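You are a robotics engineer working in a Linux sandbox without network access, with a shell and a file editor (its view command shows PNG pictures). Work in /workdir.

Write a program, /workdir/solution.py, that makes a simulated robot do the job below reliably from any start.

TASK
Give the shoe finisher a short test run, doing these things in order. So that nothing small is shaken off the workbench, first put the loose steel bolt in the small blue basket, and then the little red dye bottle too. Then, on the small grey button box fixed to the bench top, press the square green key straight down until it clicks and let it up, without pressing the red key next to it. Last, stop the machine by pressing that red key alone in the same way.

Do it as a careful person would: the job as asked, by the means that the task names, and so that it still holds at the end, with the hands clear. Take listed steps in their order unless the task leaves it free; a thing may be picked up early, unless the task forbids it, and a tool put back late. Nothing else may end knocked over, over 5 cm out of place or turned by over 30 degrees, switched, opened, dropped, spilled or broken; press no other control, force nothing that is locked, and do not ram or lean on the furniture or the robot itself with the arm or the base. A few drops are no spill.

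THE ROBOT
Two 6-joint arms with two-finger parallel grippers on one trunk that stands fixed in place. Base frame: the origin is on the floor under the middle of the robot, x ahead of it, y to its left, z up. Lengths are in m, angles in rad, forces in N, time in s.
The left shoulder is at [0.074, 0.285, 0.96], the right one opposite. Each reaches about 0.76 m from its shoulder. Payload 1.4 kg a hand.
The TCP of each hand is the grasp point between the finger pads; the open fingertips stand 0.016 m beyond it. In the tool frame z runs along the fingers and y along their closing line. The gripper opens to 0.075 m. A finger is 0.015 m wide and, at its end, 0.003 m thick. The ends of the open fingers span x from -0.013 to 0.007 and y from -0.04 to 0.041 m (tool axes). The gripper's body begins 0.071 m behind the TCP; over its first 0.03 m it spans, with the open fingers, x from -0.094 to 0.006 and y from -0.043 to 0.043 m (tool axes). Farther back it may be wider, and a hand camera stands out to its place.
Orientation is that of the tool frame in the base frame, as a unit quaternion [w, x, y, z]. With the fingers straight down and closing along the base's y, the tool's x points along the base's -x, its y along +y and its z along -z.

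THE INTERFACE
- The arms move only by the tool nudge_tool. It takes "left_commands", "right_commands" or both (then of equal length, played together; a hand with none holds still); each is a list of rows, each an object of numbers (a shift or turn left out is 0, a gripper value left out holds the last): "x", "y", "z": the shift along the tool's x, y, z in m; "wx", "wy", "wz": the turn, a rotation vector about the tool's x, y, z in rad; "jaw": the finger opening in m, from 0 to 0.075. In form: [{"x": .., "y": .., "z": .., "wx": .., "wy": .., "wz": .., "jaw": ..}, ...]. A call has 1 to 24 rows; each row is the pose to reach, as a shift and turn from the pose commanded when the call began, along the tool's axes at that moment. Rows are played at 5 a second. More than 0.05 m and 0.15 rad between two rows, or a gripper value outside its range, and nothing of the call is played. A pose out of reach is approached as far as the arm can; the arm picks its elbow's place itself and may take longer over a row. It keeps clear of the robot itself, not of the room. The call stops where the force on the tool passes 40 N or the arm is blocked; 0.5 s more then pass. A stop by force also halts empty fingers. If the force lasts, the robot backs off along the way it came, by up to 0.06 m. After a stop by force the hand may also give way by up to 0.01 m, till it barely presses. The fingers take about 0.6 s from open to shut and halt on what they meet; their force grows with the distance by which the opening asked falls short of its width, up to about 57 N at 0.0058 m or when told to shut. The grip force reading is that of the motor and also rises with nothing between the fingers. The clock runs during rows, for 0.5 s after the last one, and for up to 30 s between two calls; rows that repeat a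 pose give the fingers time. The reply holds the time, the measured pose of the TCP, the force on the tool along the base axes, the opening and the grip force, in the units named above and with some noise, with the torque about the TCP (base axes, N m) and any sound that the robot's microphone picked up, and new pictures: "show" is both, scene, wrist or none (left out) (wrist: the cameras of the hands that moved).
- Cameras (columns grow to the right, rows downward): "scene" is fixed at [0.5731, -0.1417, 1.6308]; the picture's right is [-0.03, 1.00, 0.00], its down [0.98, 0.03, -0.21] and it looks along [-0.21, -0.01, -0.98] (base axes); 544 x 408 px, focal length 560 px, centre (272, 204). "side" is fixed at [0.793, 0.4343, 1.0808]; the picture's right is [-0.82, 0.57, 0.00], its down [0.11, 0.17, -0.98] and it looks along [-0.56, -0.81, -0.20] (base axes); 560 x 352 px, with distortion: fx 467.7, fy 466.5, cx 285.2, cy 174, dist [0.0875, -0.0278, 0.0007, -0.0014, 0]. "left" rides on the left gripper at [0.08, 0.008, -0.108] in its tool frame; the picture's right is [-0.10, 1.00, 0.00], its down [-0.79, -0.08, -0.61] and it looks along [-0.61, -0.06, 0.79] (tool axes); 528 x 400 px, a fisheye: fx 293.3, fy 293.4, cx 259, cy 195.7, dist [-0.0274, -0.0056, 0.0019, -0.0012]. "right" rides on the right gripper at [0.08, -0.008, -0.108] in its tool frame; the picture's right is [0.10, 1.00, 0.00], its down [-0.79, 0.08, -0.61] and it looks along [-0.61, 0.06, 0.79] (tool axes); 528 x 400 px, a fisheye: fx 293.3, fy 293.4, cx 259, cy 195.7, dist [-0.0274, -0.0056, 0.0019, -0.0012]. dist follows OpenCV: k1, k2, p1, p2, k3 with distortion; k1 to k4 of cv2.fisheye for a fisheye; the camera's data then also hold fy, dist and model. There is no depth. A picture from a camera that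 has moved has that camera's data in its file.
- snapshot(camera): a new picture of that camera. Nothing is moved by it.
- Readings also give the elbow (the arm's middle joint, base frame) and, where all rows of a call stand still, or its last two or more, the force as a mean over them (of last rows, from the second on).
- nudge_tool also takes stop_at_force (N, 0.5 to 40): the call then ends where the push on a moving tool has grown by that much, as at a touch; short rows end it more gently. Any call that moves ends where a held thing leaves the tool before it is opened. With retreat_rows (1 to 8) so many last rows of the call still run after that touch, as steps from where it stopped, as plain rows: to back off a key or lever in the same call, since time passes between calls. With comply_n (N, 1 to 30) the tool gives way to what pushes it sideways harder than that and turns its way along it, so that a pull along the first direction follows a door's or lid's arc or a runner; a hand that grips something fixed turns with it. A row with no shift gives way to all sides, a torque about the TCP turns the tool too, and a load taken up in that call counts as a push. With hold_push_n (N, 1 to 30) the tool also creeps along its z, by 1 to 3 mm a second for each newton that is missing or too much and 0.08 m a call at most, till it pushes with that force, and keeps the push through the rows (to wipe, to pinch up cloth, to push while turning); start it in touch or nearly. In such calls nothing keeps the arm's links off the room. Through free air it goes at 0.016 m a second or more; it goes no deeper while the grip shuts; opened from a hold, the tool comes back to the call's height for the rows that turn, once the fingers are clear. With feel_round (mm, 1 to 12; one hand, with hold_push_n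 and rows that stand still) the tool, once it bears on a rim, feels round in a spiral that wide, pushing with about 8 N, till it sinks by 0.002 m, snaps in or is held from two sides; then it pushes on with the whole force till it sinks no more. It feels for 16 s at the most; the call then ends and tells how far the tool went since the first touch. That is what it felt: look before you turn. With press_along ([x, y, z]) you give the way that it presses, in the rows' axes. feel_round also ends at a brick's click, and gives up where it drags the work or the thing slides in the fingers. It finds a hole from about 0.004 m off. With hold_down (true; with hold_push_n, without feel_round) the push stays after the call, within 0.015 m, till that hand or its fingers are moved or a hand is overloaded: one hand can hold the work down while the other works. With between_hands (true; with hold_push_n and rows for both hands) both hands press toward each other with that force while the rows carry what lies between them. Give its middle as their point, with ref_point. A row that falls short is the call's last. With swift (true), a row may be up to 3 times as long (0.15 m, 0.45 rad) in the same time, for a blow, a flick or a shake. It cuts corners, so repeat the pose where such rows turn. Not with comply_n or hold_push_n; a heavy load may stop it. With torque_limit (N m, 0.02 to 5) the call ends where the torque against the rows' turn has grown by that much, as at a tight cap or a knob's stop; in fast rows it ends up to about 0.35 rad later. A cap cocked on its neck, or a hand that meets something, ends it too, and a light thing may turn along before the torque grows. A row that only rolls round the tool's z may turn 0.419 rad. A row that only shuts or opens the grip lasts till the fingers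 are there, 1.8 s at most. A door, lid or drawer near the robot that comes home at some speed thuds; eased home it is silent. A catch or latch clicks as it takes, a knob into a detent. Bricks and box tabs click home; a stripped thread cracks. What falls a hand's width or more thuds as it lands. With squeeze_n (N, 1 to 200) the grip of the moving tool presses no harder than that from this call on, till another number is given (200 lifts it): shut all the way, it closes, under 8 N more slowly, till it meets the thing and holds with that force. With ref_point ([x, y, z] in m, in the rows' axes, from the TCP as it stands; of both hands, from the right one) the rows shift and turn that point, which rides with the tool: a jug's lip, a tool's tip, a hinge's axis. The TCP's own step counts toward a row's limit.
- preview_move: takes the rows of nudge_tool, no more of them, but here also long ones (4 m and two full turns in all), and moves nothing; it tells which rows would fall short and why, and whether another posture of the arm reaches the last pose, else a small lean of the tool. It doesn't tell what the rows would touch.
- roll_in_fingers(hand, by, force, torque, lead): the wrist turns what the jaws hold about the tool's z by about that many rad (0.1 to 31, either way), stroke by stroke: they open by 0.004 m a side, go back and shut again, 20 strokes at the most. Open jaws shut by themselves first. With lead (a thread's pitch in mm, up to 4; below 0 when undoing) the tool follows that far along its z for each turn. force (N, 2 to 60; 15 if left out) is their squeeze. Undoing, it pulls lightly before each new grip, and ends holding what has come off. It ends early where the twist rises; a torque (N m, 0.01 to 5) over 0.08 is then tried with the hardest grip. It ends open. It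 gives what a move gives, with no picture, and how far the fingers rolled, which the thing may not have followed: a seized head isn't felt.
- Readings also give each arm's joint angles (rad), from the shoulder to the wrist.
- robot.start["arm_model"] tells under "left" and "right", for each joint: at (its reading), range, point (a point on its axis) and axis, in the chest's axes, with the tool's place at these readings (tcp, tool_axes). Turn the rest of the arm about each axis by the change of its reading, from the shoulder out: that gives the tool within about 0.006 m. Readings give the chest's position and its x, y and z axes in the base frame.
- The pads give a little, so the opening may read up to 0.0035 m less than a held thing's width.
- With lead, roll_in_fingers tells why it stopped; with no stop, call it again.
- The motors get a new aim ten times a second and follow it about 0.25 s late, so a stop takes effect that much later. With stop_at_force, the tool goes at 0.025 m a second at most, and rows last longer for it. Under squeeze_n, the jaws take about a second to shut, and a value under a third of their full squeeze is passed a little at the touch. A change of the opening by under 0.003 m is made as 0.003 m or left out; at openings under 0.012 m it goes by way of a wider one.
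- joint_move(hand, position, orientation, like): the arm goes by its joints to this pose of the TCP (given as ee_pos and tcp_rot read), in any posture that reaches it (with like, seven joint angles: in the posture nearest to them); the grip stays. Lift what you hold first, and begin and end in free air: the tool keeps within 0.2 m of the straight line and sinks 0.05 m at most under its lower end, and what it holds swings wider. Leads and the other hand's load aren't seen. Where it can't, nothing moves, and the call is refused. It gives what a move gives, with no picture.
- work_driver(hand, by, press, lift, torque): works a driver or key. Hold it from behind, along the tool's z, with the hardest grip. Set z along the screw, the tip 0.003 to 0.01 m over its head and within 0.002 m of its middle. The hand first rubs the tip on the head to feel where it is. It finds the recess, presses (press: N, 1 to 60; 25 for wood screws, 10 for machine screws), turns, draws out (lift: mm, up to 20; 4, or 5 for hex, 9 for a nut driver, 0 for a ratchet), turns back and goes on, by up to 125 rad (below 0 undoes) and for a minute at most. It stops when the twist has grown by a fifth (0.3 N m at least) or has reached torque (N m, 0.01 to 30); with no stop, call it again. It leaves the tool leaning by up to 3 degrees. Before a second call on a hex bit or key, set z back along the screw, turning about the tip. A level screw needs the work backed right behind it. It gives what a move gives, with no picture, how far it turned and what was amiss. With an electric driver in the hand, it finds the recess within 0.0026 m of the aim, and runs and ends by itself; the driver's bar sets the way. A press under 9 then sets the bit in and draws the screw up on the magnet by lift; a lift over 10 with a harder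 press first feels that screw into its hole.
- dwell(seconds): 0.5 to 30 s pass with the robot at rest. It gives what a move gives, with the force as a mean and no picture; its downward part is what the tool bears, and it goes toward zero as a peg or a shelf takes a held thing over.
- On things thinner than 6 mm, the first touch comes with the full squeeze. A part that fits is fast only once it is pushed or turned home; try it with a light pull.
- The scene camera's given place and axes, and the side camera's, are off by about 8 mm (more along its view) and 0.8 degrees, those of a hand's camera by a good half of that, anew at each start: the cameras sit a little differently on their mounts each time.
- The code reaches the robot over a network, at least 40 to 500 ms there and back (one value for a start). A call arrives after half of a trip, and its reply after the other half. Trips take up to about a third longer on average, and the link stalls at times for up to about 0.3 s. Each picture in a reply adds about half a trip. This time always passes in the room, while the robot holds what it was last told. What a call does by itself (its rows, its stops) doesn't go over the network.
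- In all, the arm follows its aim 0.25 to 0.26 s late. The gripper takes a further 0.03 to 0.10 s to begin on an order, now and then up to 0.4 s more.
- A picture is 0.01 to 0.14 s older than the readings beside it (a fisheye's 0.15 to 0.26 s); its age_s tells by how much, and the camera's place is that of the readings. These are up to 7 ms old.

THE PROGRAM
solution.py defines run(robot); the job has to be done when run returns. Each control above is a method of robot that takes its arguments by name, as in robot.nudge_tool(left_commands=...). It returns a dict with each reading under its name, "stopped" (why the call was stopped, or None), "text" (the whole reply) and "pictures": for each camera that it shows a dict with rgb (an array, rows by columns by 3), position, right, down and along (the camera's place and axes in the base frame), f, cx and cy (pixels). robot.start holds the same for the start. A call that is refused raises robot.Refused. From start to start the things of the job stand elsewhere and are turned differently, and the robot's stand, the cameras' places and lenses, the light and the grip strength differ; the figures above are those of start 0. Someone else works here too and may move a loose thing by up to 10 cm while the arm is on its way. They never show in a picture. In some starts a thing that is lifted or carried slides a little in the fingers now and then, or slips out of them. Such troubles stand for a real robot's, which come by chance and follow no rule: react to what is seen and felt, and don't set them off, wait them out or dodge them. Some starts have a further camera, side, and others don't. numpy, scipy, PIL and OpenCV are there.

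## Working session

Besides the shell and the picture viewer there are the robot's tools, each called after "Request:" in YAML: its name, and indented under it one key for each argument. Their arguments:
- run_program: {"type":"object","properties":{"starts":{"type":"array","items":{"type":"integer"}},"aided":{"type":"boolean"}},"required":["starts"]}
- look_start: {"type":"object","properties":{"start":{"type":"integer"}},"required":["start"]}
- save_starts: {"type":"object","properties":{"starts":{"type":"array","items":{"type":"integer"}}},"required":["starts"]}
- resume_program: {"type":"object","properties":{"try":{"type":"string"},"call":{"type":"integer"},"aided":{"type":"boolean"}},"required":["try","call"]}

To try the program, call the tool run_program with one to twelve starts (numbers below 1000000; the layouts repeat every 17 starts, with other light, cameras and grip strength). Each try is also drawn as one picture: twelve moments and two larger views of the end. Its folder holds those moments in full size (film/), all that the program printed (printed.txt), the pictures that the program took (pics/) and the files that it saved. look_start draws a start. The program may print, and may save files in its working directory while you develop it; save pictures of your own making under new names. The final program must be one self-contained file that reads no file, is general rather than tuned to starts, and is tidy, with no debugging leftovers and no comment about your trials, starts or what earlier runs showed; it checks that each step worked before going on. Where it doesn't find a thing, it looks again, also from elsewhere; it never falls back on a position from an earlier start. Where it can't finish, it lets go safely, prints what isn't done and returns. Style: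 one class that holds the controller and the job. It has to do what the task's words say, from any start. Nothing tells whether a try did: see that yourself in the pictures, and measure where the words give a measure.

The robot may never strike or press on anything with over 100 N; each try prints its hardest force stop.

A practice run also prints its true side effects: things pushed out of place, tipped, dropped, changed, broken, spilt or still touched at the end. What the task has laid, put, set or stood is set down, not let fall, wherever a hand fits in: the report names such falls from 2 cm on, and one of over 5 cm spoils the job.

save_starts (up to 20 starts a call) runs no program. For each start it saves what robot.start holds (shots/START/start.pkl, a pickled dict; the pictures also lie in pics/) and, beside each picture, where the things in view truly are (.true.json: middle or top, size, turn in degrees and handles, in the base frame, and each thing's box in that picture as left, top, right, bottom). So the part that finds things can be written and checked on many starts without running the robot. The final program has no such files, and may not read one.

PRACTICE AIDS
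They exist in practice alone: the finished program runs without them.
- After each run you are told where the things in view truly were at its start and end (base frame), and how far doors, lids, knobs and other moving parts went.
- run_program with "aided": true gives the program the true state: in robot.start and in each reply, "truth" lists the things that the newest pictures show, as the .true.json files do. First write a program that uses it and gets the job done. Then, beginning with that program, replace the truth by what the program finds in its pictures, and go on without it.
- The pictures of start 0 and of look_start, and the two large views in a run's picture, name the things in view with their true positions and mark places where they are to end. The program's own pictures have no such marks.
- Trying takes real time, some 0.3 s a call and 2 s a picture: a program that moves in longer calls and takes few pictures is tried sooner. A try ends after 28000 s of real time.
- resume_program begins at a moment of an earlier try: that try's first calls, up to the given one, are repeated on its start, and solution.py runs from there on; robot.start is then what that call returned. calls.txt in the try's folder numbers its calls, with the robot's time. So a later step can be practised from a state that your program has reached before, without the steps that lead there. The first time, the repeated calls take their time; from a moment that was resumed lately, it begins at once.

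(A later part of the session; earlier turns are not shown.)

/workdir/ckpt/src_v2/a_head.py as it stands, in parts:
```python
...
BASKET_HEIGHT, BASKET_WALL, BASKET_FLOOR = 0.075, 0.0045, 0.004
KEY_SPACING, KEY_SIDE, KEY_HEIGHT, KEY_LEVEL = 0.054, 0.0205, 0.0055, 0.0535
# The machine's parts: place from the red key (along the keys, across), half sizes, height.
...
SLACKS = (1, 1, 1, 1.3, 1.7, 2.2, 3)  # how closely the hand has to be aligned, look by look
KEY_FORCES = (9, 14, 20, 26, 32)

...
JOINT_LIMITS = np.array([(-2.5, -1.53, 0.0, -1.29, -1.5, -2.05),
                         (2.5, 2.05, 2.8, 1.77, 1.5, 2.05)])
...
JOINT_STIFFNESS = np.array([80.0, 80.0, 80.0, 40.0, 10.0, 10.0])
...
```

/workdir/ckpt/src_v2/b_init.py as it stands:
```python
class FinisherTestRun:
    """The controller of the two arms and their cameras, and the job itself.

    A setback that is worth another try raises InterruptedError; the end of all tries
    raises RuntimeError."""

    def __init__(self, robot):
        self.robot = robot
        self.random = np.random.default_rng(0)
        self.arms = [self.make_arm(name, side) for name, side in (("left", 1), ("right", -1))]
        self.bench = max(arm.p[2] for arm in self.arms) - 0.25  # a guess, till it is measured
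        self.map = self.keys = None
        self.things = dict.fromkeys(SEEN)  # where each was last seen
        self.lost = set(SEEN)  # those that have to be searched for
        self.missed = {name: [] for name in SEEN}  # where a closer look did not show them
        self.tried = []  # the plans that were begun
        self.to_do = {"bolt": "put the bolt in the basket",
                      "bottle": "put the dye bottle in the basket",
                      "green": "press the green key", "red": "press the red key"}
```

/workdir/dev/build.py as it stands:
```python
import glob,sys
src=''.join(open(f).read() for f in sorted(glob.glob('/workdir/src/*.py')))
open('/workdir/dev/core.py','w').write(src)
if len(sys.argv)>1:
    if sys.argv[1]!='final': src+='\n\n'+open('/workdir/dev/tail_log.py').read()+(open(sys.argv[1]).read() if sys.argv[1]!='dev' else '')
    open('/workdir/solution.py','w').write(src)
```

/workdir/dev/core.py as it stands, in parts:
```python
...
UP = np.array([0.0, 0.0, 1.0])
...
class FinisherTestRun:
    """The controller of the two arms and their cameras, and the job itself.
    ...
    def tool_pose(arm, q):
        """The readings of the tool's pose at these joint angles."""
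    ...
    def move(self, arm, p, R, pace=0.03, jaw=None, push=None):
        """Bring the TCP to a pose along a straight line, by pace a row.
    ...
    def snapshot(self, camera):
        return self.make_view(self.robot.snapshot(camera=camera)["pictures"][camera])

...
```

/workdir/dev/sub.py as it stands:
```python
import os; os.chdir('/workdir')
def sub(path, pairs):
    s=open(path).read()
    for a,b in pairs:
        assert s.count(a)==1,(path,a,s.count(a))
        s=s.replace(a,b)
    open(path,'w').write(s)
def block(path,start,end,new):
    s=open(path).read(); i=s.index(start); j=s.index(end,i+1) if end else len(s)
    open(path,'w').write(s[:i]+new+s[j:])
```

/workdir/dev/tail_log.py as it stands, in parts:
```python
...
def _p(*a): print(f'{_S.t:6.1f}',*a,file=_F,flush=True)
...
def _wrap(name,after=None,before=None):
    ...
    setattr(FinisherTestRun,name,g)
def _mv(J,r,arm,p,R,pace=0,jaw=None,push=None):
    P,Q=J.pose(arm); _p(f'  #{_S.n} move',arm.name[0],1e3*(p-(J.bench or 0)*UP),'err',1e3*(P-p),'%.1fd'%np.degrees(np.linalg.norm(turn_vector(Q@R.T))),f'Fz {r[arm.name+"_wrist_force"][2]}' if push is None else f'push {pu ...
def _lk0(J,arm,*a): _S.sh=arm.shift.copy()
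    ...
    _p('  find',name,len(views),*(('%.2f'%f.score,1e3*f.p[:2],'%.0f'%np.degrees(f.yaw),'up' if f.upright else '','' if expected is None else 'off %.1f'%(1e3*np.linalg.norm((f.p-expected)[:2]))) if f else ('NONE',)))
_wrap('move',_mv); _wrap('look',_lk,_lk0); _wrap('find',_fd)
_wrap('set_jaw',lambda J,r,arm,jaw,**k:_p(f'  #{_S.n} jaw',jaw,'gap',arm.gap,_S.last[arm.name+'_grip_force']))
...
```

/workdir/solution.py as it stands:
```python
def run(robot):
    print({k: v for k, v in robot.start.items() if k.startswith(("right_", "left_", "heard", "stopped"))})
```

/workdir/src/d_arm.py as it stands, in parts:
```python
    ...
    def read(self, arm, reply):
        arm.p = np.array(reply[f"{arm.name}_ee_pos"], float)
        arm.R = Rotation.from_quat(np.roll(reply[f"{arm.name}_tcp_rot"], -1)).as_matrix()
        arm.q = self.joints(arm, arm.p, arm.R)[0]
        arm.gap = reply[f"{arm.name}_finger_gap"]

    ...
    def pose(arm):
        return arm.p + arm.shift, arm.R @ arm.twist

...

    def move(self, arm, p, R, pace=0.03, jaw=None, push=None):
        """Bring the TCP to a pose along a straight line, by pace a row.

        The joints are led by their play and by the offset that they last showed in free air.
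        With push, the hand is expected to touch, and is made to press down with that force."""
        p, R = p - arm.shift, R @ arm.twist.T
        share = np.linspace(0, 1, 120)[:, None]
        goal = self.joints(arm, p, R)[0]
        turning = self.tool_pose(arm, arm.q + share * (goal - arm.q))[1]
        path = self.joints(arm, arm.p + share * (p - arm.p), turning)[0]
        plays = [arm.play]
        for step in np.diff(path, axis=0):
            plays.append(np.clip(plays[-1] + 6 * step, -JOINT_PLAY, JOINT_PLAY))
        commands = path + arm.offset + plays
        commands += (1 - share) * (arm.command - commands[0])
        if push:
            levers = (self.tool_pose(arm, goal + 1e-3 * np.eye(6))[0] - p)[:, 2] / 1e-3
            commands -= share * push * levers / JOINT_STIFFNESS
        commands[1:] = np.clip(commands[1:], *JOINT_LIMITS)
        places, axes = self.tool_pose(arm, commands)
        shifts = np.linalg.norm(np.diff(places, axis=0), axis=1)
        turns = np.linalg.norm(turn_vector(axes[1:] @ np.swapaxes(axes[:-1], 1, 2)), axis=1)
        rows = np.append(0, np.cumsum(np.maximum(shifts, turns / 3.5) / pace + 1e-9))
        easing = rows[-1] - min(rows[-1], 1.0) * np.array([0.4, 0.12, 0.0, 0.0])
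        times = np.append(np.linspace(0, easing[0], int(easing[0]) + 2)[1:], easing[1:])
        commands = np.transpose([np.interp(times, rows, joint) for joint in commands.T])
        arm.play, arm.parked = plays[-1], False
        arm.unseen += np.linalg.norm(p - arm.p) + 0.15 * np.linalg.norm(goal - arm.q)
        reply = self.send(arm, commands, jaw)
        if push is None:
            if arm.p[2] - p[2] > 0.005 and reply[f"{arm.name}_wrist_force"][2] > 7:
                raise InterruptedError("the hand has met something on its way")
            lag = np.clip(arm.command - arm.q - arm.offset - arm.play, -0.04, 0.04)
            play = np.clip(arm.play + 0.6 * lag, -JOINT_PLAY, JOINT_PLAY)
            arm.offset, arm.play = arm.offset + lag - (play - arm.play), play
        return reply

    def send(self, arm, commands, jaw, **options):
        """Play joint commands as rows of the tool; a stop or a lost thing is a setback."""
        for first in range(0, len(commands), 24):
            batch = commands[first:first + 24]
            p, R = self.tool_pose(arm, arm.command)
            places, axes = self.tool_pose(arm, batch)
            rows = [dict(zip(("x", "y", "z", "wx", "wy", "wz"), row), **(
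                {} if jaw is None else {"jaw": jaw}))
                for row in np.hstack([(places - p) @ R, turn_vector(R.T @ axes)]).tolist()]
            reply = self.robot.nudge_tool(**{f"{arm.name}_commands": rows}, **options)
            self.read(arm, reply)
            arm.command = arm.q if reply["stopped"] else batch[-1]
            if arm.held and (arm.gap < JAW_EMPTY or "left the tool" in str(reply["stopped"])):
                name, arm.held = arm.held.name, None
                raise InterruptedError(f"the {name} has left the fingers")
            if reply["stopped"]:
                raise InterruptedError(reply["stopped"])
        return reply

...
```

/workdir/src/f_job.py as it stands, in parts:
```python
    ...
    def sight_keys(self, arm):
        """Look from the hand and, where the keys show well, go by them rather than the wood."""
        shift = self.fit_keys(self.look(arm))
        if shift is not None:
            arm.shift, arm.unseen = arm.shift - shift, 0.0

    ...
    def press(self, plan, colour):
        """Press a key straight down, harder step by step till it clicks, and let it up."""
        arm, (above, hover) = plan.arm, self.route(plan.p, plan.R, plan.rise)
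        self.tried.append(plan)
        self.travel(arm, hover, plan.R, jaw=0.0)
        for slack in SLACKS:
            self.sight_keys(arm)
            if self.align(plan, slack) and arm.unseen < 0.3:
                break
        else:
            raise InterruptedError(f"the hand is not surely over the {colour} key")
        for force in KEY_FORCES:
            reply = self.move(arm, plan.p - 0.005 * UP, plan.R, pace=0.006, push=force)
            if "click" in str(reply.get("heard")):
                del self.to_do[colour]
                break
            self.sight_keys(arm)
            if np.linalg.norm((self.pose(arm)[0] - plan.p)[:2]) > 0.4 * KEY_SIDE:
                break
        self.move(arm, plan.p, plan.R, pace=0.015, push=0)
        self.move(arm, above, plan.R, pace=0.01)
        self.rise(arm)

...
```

Request:
resume_program:
  try: "025_start108"
  call: 81

```text
start 108: the program ran to its end; ended at 159 s after 0 calls; force stops 1, the hardest at 40 N; side effects: bench start is still touched; picture: runs/027_start108/film.png
truly, at the start (base frame, m): bolt middle [0.415, 0.07, 0.746], turned -16.0 degrees; small basket middle [0.496, -0.108, 0.777], turned -117.0 degrees; small dye bottle middle [0.482, 0.13, 0.776], turned 90.0 degrees; green bench button middle [0.659, 0.007, 0.793], slid to -0.0 (shut 0.0, open 0.005); red bench button middle [0.659, -0.047, 0.793], slid to -0.0 (shut 0.0, open 0.005); bottle cap middle [0.482, 0.13, 0.808], turned 90.0 degrees
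truly, at the end (base frame, m): bolt middle [0.469, -0.097, 0.75], turned 70.0 degrees; small basket middle [0.496, -0.108, 0.777], turned -117.0 degrees; small dye bottle middle [0.52, -0.117, 0.78], turned 133.0 degrees; green bench button middle [0.659, 0.007, 0.792], slid to 0.0011 (shut 0.0, open 0.005); red bench button middle [0.659, -0.047, 0.793], slid to -0.0 (shut 0.0, open 0.005); scouring sponge middle [0.76, 0.085, 0.756]; red isolator switch middle [0.695, -0.149, 0.84], turned to 90.0 degrees (shut 0.0, open 90.0); bottle cap middle [0.52, -0.117, 0.812], turned 133.0 degrees; shoe finisher plug middle [0.795, -0.155, 0.85], turned -180.0 degrees; sanding block middle [0.74, 0.22, 0.755], turned 95.0 degrees; sole heel middle [0.86, 0.164, 0.742], turned to 0.0 degrees (shut 0.0, open 50.0); top narrow drawer middle [0.501, -0.045, 0.601], slid to 0.0 (shut 0.0, open 0.27); sole waist middle [0.86, 0.212, 0.742], turned to -0.0 degrees (shut 0.0, open 50.0); shoe finisher cord middle [0.934, -0.129, 0.756]; small spray bottle middle [0.98, 0.05, 0.852], turned -180.0 degrees; gum sole middle [0.862, 0.27, 0.742], turned 87.0 degrees
truly, parts that move: green bench button slides from 0 (shut) to 5 (open) mm: -0 at the start, -0 to 1.1 on the way, 1.1 at the end; red bench button slides from 0 (shut) to 5 (open) mm: -0 at the start, -0 to -0 on the way, -0 at the end; red isolator switch turns from 0 (shut) to 90 (open) degrees: 90 at the start, 90 to 90 on the way, 90 at the end; top narrow drawer slides from 0 (shut) to 270 (open) mm: 0 at the start, 0 to 0 on the way, 0 at the end; second narrow drawer slides from 0 (shut) to 270 (open) mm: 0 at the start, 0 to 0 on the way, 0 at the end; sole heel turns from 0 (shut) to 50 (open) degrees: 0 at the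 start, 0 to 0 on the way, 0 at the end; sole waist turns from 0 (shut) to 50 (open) degrees: -0 at the start, -0 to -0 on the way, -0 at the end
{'stopped': 'stopped in row 18 (left hand): the force on the tool passed its limit at 40 N (the readings are from after the stop); the commanded pose is now the measured one', 'left_ee_pos': [0.6596, 0.0083, 0.7995], 'left_tcp_rot': [0.414, 0.193, 0.885, -0.084], 'left_wrist_force': [-1.5, 1.2, 2.1], 'left_torque': [-0.01, 0.01, -0.03], 'left_finger_gap': 0.0, 'left_grip_force': 0.1, 'left_joint angles': [0.461, 1.215, 0.0, 0.855, 0.199, 1.606, 0.016], 'left_elbow': [0.3002, 0.1811, 1.0521], 'right_ee_pos': [0.2364, -0.4228, 0.9863], 'right_tcp_rot': [0.092, 0.045, 0.995, -0.002], 'right_wrist_force': [1.2, -0.1, 1.2], 'right_torque': [0.01, 0.0, 0.0], 'right_finger_gap': 0.0327, 'right_grip_force': 0.1, 'right_joint angles': [-0.583, -0.218, 0.0, 1.977, 1.223, 1.48, -0.487], 'right_elbow': [0.029, -0.2799, 1.218], 'heard': 'click', 'stopped in row 18 (left hand)': 'the force on the tool passed its limit at 40 N (the readings are from after the stop); the commanded pose is now the measured one'}
```

```bash
cd /workdir && python dev/build.py && cat > dev/exp_press.py <<'E'

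def run(robot):
    np.set_printoptions(linewidth=200,suppress=True,precision=3)
    class P:
        Refused=robot.Refused
        start=dict(robot.start)
        def __getattr__(s,k): return getattr(robot,k)
    P.start['pictures']={c:robot.snapshot(camera=c)['pictures'][c] for c in('left','right')}
    P.start.setdefault('chest position',[0,0,.96])
    J=FinisherTestRun(P()); arm=J.arms[0]; J.bench=.74
    send=J.send
    def slow(arm,commands,jaw,**k):
        print(len(commands),'rows; q',arm.q)
        for i in range(0,len(commands),STEP):
            try: r=send(arm,commands[i:i+STEP],jaw)
            except InterruptedError as e: print(e); raise SystemExit
            print(i,'cmd',1e3*J.tool_pose(arm,arm.command)[0],'p',1e3*arm.p,'F',r['left_wrist_force'],'dq',1e3*(arm.command-arm.q),r.get('heard'))
        robot.snapshot(camera='left')
        return r
    J.send=slow
    p,R=arm.p.copy(),arm.R.copy()
    try: J.move(arm,p-0.019*UP,R,pace=0.006,push=9)
    except SystemExit: pass
STEP=2
E
cat dev/core.py dev/exp_press.py > solution.py
```

```text
(no output)
```

Request:
resume_program:
  try: "025_start108"
  call: 79

```text
start 108: the program ran to its end; ended at 170 s after 13 calls; force stops 0; side effects: bench start is still touched; picture: runs/028_start108/film.png
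truly, at the start (base frame, m): bolt middle [0.415, 0.07, 0.746], turned -16.0 degrees; small basket middle [0.496, -0.108, 0.777], turned -117.0 degrees; small dye bottle middle [0.482, 0.13, 0.776], turned 90.0 degrees; green bench button middle [0.659, 0.007, 0.793], slid to -0.0 (shut 0.0, open 0.005); red bench button middle [0.659, -0.047, 0.793], slid to -0.0 (shut 0.0, open 0.005); bottle cap middle [0.482, 0.13, 0.808], turned 90.0 degrees
truly, at the end (base frame, m): bolt middle [0.469, -0.097, 0.75], turned 70.0 degrees; small basket middle [0.496, -0.108, 0.777], turned -117.0 degrees; small dye bottle middle [0.52, -0.117, 0.78], turned 133.0 degrees; green bench button middle [0.659, 0.007, 0.788], slid to 0.005 (shut 0.0, open 0.005); red bench button middle [0.659, -0.047, 0.793], slid to -0.0 (shut 0.0, open 0.005); scouring sponge middle [0.76, 0.085, 0.756]; red isolator switch middle [0.695, -0.149, 0.84], turned to 90.0 degrees (shut 0.0, open 90.0); bottle cap middle [0.52, -0.117, 0.812], turned 133.0 degrees; shoe finisher plug middle [0.795, -0.155, 0.85], turned -180.0 degrees; sanding block middle [0.74, 0.22, 0.755], turned 95.0 degrees; top narrow drawer middle [0.501, -0.045, 0.601], slid to 0.0 (shut 0.0, open 0.27); sole heel middle [0.86, 0.164, 0.742], turned to 0.0 degrees (shut 0.0, open 50.0); sole waist middle [0.86, 0.212, 0.742], turned to -0.0 degrees (shut 0.0, open 50.0); shoe finisher cord middle [0.934, -0.129, 0.756]; small spray bottle middle [0.98, 0.05, 0.852], turned -180.0 degrees; gum sole middle [0.862, 0.27, 0.742], turned 87.0 degrees
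truly, parts that move: green bench button slides from 0 (shut) to 5 (open) mm: -0 at the start, -0 to 5 on the way, 5 at the end; red bench button slides from 0 (shut) to 5 (open) mm: -0 at the start, -0 to -0 on the way, -0 at the end; red isolator switch turns from 0 (shut) to 90 (open) degrees: 90 at the start, 90 to 90 on the way, 90 at the end; top narrow drawer slides from 0 (shut) to 270 (open) mm: 0 at the start, 0 to 0 on the way, 0 at the end; second narrow drawer slides from 0 (shut) to 270 (open) mm: 0 at the start, 0 to 0 on the way, 0 at the end; sole heel turns from 0 (shut) to 50 (open) degrees: 0 at the start, 0 to 0 on the way, 0 at the end; sole waist turns from 0 (shut) to 50 (open) degrees: -0 at the start, -0 to -0 on the way, -0 at the end
20 rows; q [-0.457  1.175  0.604  0.534 -0.033 -0.019]
0 cmd [649.205  15.994 804.484] p [649.3  15.9 808.7] F [3.0, -1.5, -0.7] dq [ -0.027   2.699  13.226 -18.418  -0.3     0.242] None
2 cmd [645.974  17.53  793.485] p [647.4  16.5 802.1] F [-2.7, 2.1, 3.2] dq [  0.318   7.688  16.869 -19.482  -0.587  -0.206] None
4 cmd [642.363  19.235 782.626] p [648.8  16.6 801.1] F [5.0, -3.9, 2.5] dq [-0.751 22.648 10.121  2.319 -0.196 -0.335] None
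6 cmd [638.584  21.023 771.837] p [648.4  15.  799.1] F [-0.9, 0.1, 5.4] dq [ 2.152 32.469 14.639  9.289  1.768 -0.797] None
8 cmd [634.636  22.893 761.123] p [649.2  15.3 796.6] F [-10.0, 5.3, 5.9] dq [ 1.137 37.733 27.618 10.192  2.168  0.25 ] click
10 cmd [630.521  24.845 750.487] p [651.2  13.8 795.3] F [5.9, -3.7, 7.6] dq [ 1.154 49.127 23.772 37.772 -0.302 -0.238] None
12 cmd [626.24   26.879 739.932] p [652.4  13.5 794. ] F [-12.7, 5.8, 8.8] dq [ 1.056 56.727 34.443 43.04   1.473  0.587] None
14 cmd [621.794  28.994 729.461] p [654.6  14.3 793.5] F [-11.6, 4.5, 10.1] dq [-0.564 67.709 38.559 56.47   5.149 -1.066] None
16 cmd [618.839  30.4   722.752] p [654.   12.2 793.1] F [-13.5, 6.9, 12.9] dq [ 2.686 75.806 40.937 61.083  5.498 -0.558] None
18 cmd [618.551  30.538 722.107] p [654.9  12.2 793.1] F [-1.2, 0.5, 10.7] dq [ 1.085 76.528 38.415 69.302  1.458 -0.9  ] None
```

```bash
cd /workdir && python - <<'E'
import sys,re; sys.path.insert(0,'dev')
from sub import *
sub('src/a_head.py',[('KEY_FORCES = (9, 14, 20, 26, 32)','KEY_FORCES = (5, 8, 12, 17, 23, 30)')])
sub('src/b_init.py',[('''        self.tried = []  # the plans that were begun
''','''        self.tried = []  # the plans that were begun
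        self.clicked = False  # whether the last push on a key was heard to work
''')])
sub('src/d_arm.py',[('''            self.read(arm, reply)
            arm.command = arm.q if''','''            self.read(arm, reply)
            self.clicked |= "click" in str(reply.get("heard"))
            arm.command = arm.q if''')])
block('src/f_job.py','        for force in KEY_FORCES:','        self.move(arm, plan.p, plan.R, pace=0.015, push=0)','''        self.clicked = False
        with suppress(InterruptedError):  # a stop by force ends the push
            for force in KEY_FORCES:
                self.move(arm, plan.p - 0.005 * UP, plan.R, pace=0.006, push=force)
                if self.clicked:
                    break
                self.sight_keys(arm)
                if np.linalg.norm((self.pose(arm)[0] - plan.p)[:2]) > 0.4 * KEY_SIDE:
                    break
        if self.clicked:
            del self.to_do[colour]
''')
E
python dev/build.py dev && sed -n '/def press(self/,/def press_key/p' src/f_job.py
```

```text
    def press(self, plan, colour):
        """Press a key straight down, harder step by step till it clicks, and let it up."""
        arm, (above, hover) = plan.arm, self.route(plan.p, plan.R, plan.rise)
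        self.tried.append(plan)
        self.travel(arm, hover, plan.R, jaw=0.0)
        for slack in SLACKS:
            self.sight_keys(arm)
            if self.align(plan, slack) and arm.unseen < 0.3:
                break
        else:
            raise InterruptedError(f"the hand is not surely over the {colour} key")
        self.clicked = False
        with suppress(InterruptedError):  # a stop by force ends the push
            for force in KEY_FORCES:
                self.move(arm, plan.p - 0.005 * UP, plan.R, pace=0.006, push=force)
                if self.clicked:
                    break
                self.sight_keys(arm)
                if np.linalg.norm((self.pose(arm)[0] - plan.p)[:2]) > 0.4 * KEY_SIDE:
                    break
        if self.clicked:
            del self.to_do[colour]
        self.move(arm, plan.p, plan.R, pace=0.015, push=0)
        self.move(arm, above, plan.R, pace=0.01)
        self.rise(arm)

    def press_key(self, colour):
```

Request:
run_program:
  starts: [125]

```text
start 125: the program ran to its end; ended at 174 s after 103 calls; force stops 0; side effects: none; picture: runs/029_start125/film.png
truly, at the start (base frame, m): bolt middle [0.415, 0.07, 0.746], turned -16.0 degrees; small basket middle [0.496, -0.108, 0.777], turned -117.0 degrees; small dye bottle middle [0.482, 0.13, 0.776], turned 90.0 degrees; green bench button middle [0.659, 0.007, 0.793], slid to -0.0 (shut 0.0, open 0.005); red bench button middle [0.659, -0.047, 0.793], slid to -0.0 (shut 0.0, open 0.005); bottle cap middle [0.482, 0.13, 0.808], turned 90.0 degrees
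truly, at the end (base frame, m): bolt middle [0.475, -0.1, 0.75], turned 81.0 degrees; small basket middle [0.496, -0.108, 0.777], turned -117.0 degrees; small dye bottle middle [0.521, -0.12, 0.78], turned 121.0 degrees; green bench button middle [0.659, 0.007, 0.793], slid to -0.0 (shut 0.0, open 0.005); red bench button middle [0.659, -0.047, 0.793], slid to -0.0 (shut 0.0, open 0.005); bottle cap middle [0.521, -0.12, 0.812], turned 121.0 degrees
truly, parts that move: green bench button slides from 0 (shut) to 5 (open) mm: -0 at the start, -0 to 3.8 on the way, -0 at the end; red bench button slides from 0 (shut) to 5 (open) mm: -0 at the start, -0 to 5 on the way, -0 at the end; red isolator switch turns from 0 (shut) to 90 (open) degrees: 90 at the start, 90 to 90 on the way, 90 at the end; top narrow drawer slides from 0 (shut) to 270 (open) mm: 0 at the start, 0 to 0 on the way, 0 at the end; second narrow drawer slides from 0 (shut) to 270 (open) mm: 0 at the start, 0 to 0 on the way, 0 at the end; sole heel turns from 0 (shut) to 50 (open) degrees: 0 at the start, 0 to 0 on the way, 0 at the end; sole waist turns from 0 (shut) to 50 (open) degrees: -0 at the start, -0 to -0 on the way, -0 at the end; sole ball turns from 0 (shut) to 50 (open) degrees: 0 at the start, 0 to 0 on the way, 0 at the end
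```

```bash
cd /workdir && grep -h "push [1-9][0-9]* F\|!!" runs/029*/log.txt | cut -c1-170; python - <<'E'
import sys,re; sys.path.insert(0,'dev')
from sub import *
block('src/f_job.py','        self.clicked = False\n','        self.move(arm, plan.p, plan.R, pace=0.015, push=0)','''        self.clicked, home = False, plan.p - KEY_TRAVEL * UP
        with suppress(InterruptedError):  # a stop by force ends the push
            for force in KEY_FORCES:
                self.move(arm, home, plan.R, pace=0.006, push=force)
                if self.clicked:
                    self.move(arm, home, plan.R, pace=0.01, push=force + KEY_FOLLOW_THROUGH)
                    break
                self.sight_keys(arm)
                if np.linalg.norm((self.pose(arm)[0] - plan.p)[:2]) > 0.4 * KEY_SIDE:
                    break
        if self.clicked:
            del self.to_do[colour]
''')
sub('src/a_head.py',[('KEY_FORCES = (5, 8, 12, 17, 23, 30)','KEY_FORCES, KEY_FOLLOW_THROUGH = (5, 8, 12, 17, 23, 30), 3  # N, before and after the click'),
('KEY_SPACING, KEY_SIDE, KEY_HEIGHT, KEY_LEVEL = 0.054, 0.0205, 0.0055, 0.0535','KEY_SPACING, KEY_SIDE, KEY_HEIGHT, KEY_LEVEL, KEY_TRAVEL = 0.054, 0.0205, 0.0055, 0.0535, 0.005')])
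E
python dev/build.py dev
```

```text
 137.1    !! 83 nudge_tool None click
 137.1   #83 move l [649.3   4.6  66.7] err [ 0.6  1.3 -2.3] 0.3d push 5 F [-2.3, -0.1, 6.3] dq [-2.5 40.  12.4 32.7 -6.6  2.9] gap 0.0
 163.1    !! 98 nudge_tool None click
 163.1   #98 move r [648.9 -56.1  67.9] err [-0.5 -0.3 -3.1] 0.8d push 5 F [-6.3, -3.2, 6.8] dq [-0.1 32.9 26.7 17.7 -6.4  5.5] gap 0.7
```

```bash
cd /workdir && python - <<'E'
import sys,re; sys.path.insert(0,'dev')
from sub import *
block('src/f_job.py','        self.clicked, home = False','        self.move(arm, plan.p, plan.R, pace=0.015, push=0)','''        self.clicked = False
        with suppress(InterruptedError):  # a stop by force ends the push
            self.move(arm, plan.p - KEY_TRAVEL * UP, plan.R, pace=0.006, touching=True)
            for force in KEY_PUSHES:
                self.bear_down(arm, force)
                if self.clicked:
                    self.bear_down(arm, KEY_FOLLOW_THROUGH)
                    break
                self.sight_keys(arm)
                if np.linalg.norm((self.pose(arm)[0] - plan.p)[:2]) > 0.4 * KEY_SIDE:
                    break
        if self.clicked:
            del self.to_do[colour]
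''')
sub('src/a_head.py',[('KEY_FORCES, KEY_FOLLOW_THROUGH = (5, 8, 12, 17, 23, 30), 3  # N, before and after the click',
'KEY_PUSHES, KEY_FOLLOW_THROUGH = (5, 3, 4, 5, 6, 6), 3  # N added, before and after the click')])
sub('src/d_arm.py',[('jaw=None, push=None):','jaw=None, touching=False):'),
('''        The joints are led by their play and by the offset that they last showed in free air.
        With push, the hand is expected to touch, and is made to press down with that force."""
''','''        The joints are led by their play and by the offset that they last showed in free air,
        which a move that may end touching something does not measure."""
'''),
('''        if push:
            levers = (self.tool_pose(arm, goal + 1e-3 * np.eye(6))[0] - p)[:, 2] / 1e-3
            commands -= share * push * levers / JOINT_STIFFNESS
''',''),
('        if push is None:\n','        if not touching:\n'),
('''            arm.offset, arm.play = arm.offset + lag - (play - arm.play), play
        return reply
''','''            arm.offset, arm.play = arm.offset + lag - (play - arm.play), play

    def bear_down(self, arm, force):
        """Press straight down harder by this force, by leading the soft joints further."""
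        levers = (self.tool_pose(arm, arm.q + 1e-3 * np.eye(6))[0] - arm.p)[:, 2] / 1e-3
        forces = np.minimum(np.arange(1, force + 3), force)
        commands = arm.command - np.outer(forces, levers / JOINT_STIFFNESS)
        self.send(arm, np.clip(commands, *JOINT_LIMITS), None)
''')])
for f in ('src/d_arm.py','src/f_job.py'):
    s=open(f).read(); s=s.replace('push=0)','touching=True)'); open(f,'w').write(s)
s=open('dev/tail_log.py').read()
s=s.replace("def _mv(J,r,arm,p,R,pace=0,jaw=None,push=None):\n","def _mv(J,r,arm,p,R,pace=0,jaw=None,touching=None):\n    r=_S.last; push=0 if touching else None\n")
s=s.replace("_wrap('move',_mv);","_wrap('bear_down',lambda J,r,arm,f:_p(f'  #{_S.n} bear',f,1e3*(J.pose(arm)[0]-J.bench*UP),'F',_S.last[arm.name+'_wrist_force']));_wrap('move',_mv);")
open('dev/tail_log.py','w').write(s)
E
grep -n "push" src/*.py; python dev/build.py dev
```

```text
src/b_init.py:17:        self.clicked = False  # whether the last push on a key was heard to work
src/f_job.py:259:        with suppress(InterruptedError):  # a stop by force ends the push
```

Request:
run_program:
  starts: [142]

```text
start 142: the program ran to its end; ended at 176 s after 106 calls; force stops 0; side effects: none; picture: runs/030_start142/film.png
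truly, at the start (base frame, m): bolt middle [0.415, 0.07, 0.746], turned -16.0 degrees; small basket middle [0.496, -0.108, 0.777], turned -117.0 degrees; small dye bottle middle [0.482, 0.13, 0.776], turned 90.0 degrees; green bench button middle [0.659, 0.007, 0.793], slid to -0.0 (shut 0.0, open 0.005); red bench button middle [0.659, -0.047, 0.793], slid to -0.0 (shut 0.0, open 0.005); bottle cap middle [0.482, 0.13, 0.808], turned 90.0 degrees
truly, at the end (base frame, m): bolt middle [0.466, -0.103, 0.75], turned 67.0 degrees; small basket middle [0.496, -0.108, 0.777], turned -117.0 degrees; small dye bottle middle [0.518, -0.118, 0.78], turned 125.0 degrees; green bench button middle [0.659, 0.007, 0.793], slid to -0.0 (shut 0.0, open 0.005); red bench button middle [0.659, -0.047, 0.793], slid to -0.0 (shut 0.0, open 0.005)
truly, parts that move: green bench button slides from 0 (shut) to 5 (open) mm: -0 at the start, -0 to 5 on the way, -0 at the end; red bench button slides from 0 (shut) to 5 (open) mm: -0 at the start, -0 to 5 on the way, -0 at the end; red isolator switch turns from 0 (shut) to 90 (open) degrees: 90 at the start, 90 to 90 on the way, 90 at the end; top narrow drawer slides from 0 (shut) to 270 (open) mm: 0 at the start, 0 to 0 on the way, 0 at the end; second narrow drawer slides from 0 (shut) to 270 (open) mm: 0 at the start, 0 to 0 on the way, 0 at the end; sole heel turns from 0 (shut) to 50 (open) degrees: 0 at the start, 0 to 0 on the way, 0 at the end; sole waist turns from 0 (shut) to 50 (open) degrees: -0 at the start, -0 to -0 on the way, -0 at the end; small spray bottle trigger turns from 0 (shut) to 20 (open) degrees: -0 at the start, -0 to -0 on the way, -0 at the end
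```

```bash
cd /workdir && python dev/summ.py 030 | cut -c1-300; sed -n '/PRESS_KEY green/,$p' runs/030_start142/log.txt | grep "bear\|!!\|push" | cut -c1-150; diff <(cat src/*.py) <(head -n $(cat src/*.py | wc -l) solution.py) && echo "solution is built from src"
```

```text
030_start142 |17 PICK bolt l0.0 gap6.7 |43 PLACE left l2.6 |72 PICK bottle r0.7 gap23.2 |95 PLACE right r0.4 |123 PRESS_KEY green l1.6 #81FAIL !87 click |146 PRESS_KEY red r1.5 !101 click |172 WITHDRAW |176.1 cpu 13
 135.4   #86 move l [659.2  12.8  66.7] err [-0.3 -0.3  3.8] 0.3d push 0 F [-7.0, 3.6, 2.7] dq [ 0.1  9.3 -4.5 -2.7 -0.5  4.4] gap 0.0
 137.5    !! 87 nudge_tool None click
 137.5   #87 bear 5 [660.2  11.9  64.7] F [-0.6, 1.0, 6.4]
 139.1   #88 bear 3 [660.7  12.1  62.5] F [-3.9, 1.2, 8.8]
 141.5   #89 move l [659.2  12.8  71.7] err [ 1.4 -1.4 -0.4] 0.6d push 0 F [0.6, 0.4, -1.0] dq [ 1.  -3.2 -0.8 13.   1.1  3.5] gap 0.0
 162.2   #100 move r [657.8 -43.   66.7] err [ 0.9 -0.1  4.9] 0.5d push 0 F [0.3, 0.3, 1.9] dq [ 1.6 10.4 -4.1  1.1  2.6 -1.5] gap 0.0
 164.2    !! 101 nudge_tool None click
 164.2   #101 bear 5 [657.8 -42.7  64.2] F [-1.0, -0.1, 5.6]
 165.8   #102 bear 3 [657.4 -42.5  61.2] F [-0.1, 0.6, 8.9]
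 168.2   #103 move r [657.8 -43.   71.7] err [1.3 0.1 2.5] 0.3d push 0 F [0.2, 0.8, -2.5] dq [ 0.9  1.3  4.8 -1.   0.1  0.7] gap 0.0
solution is built from src
```

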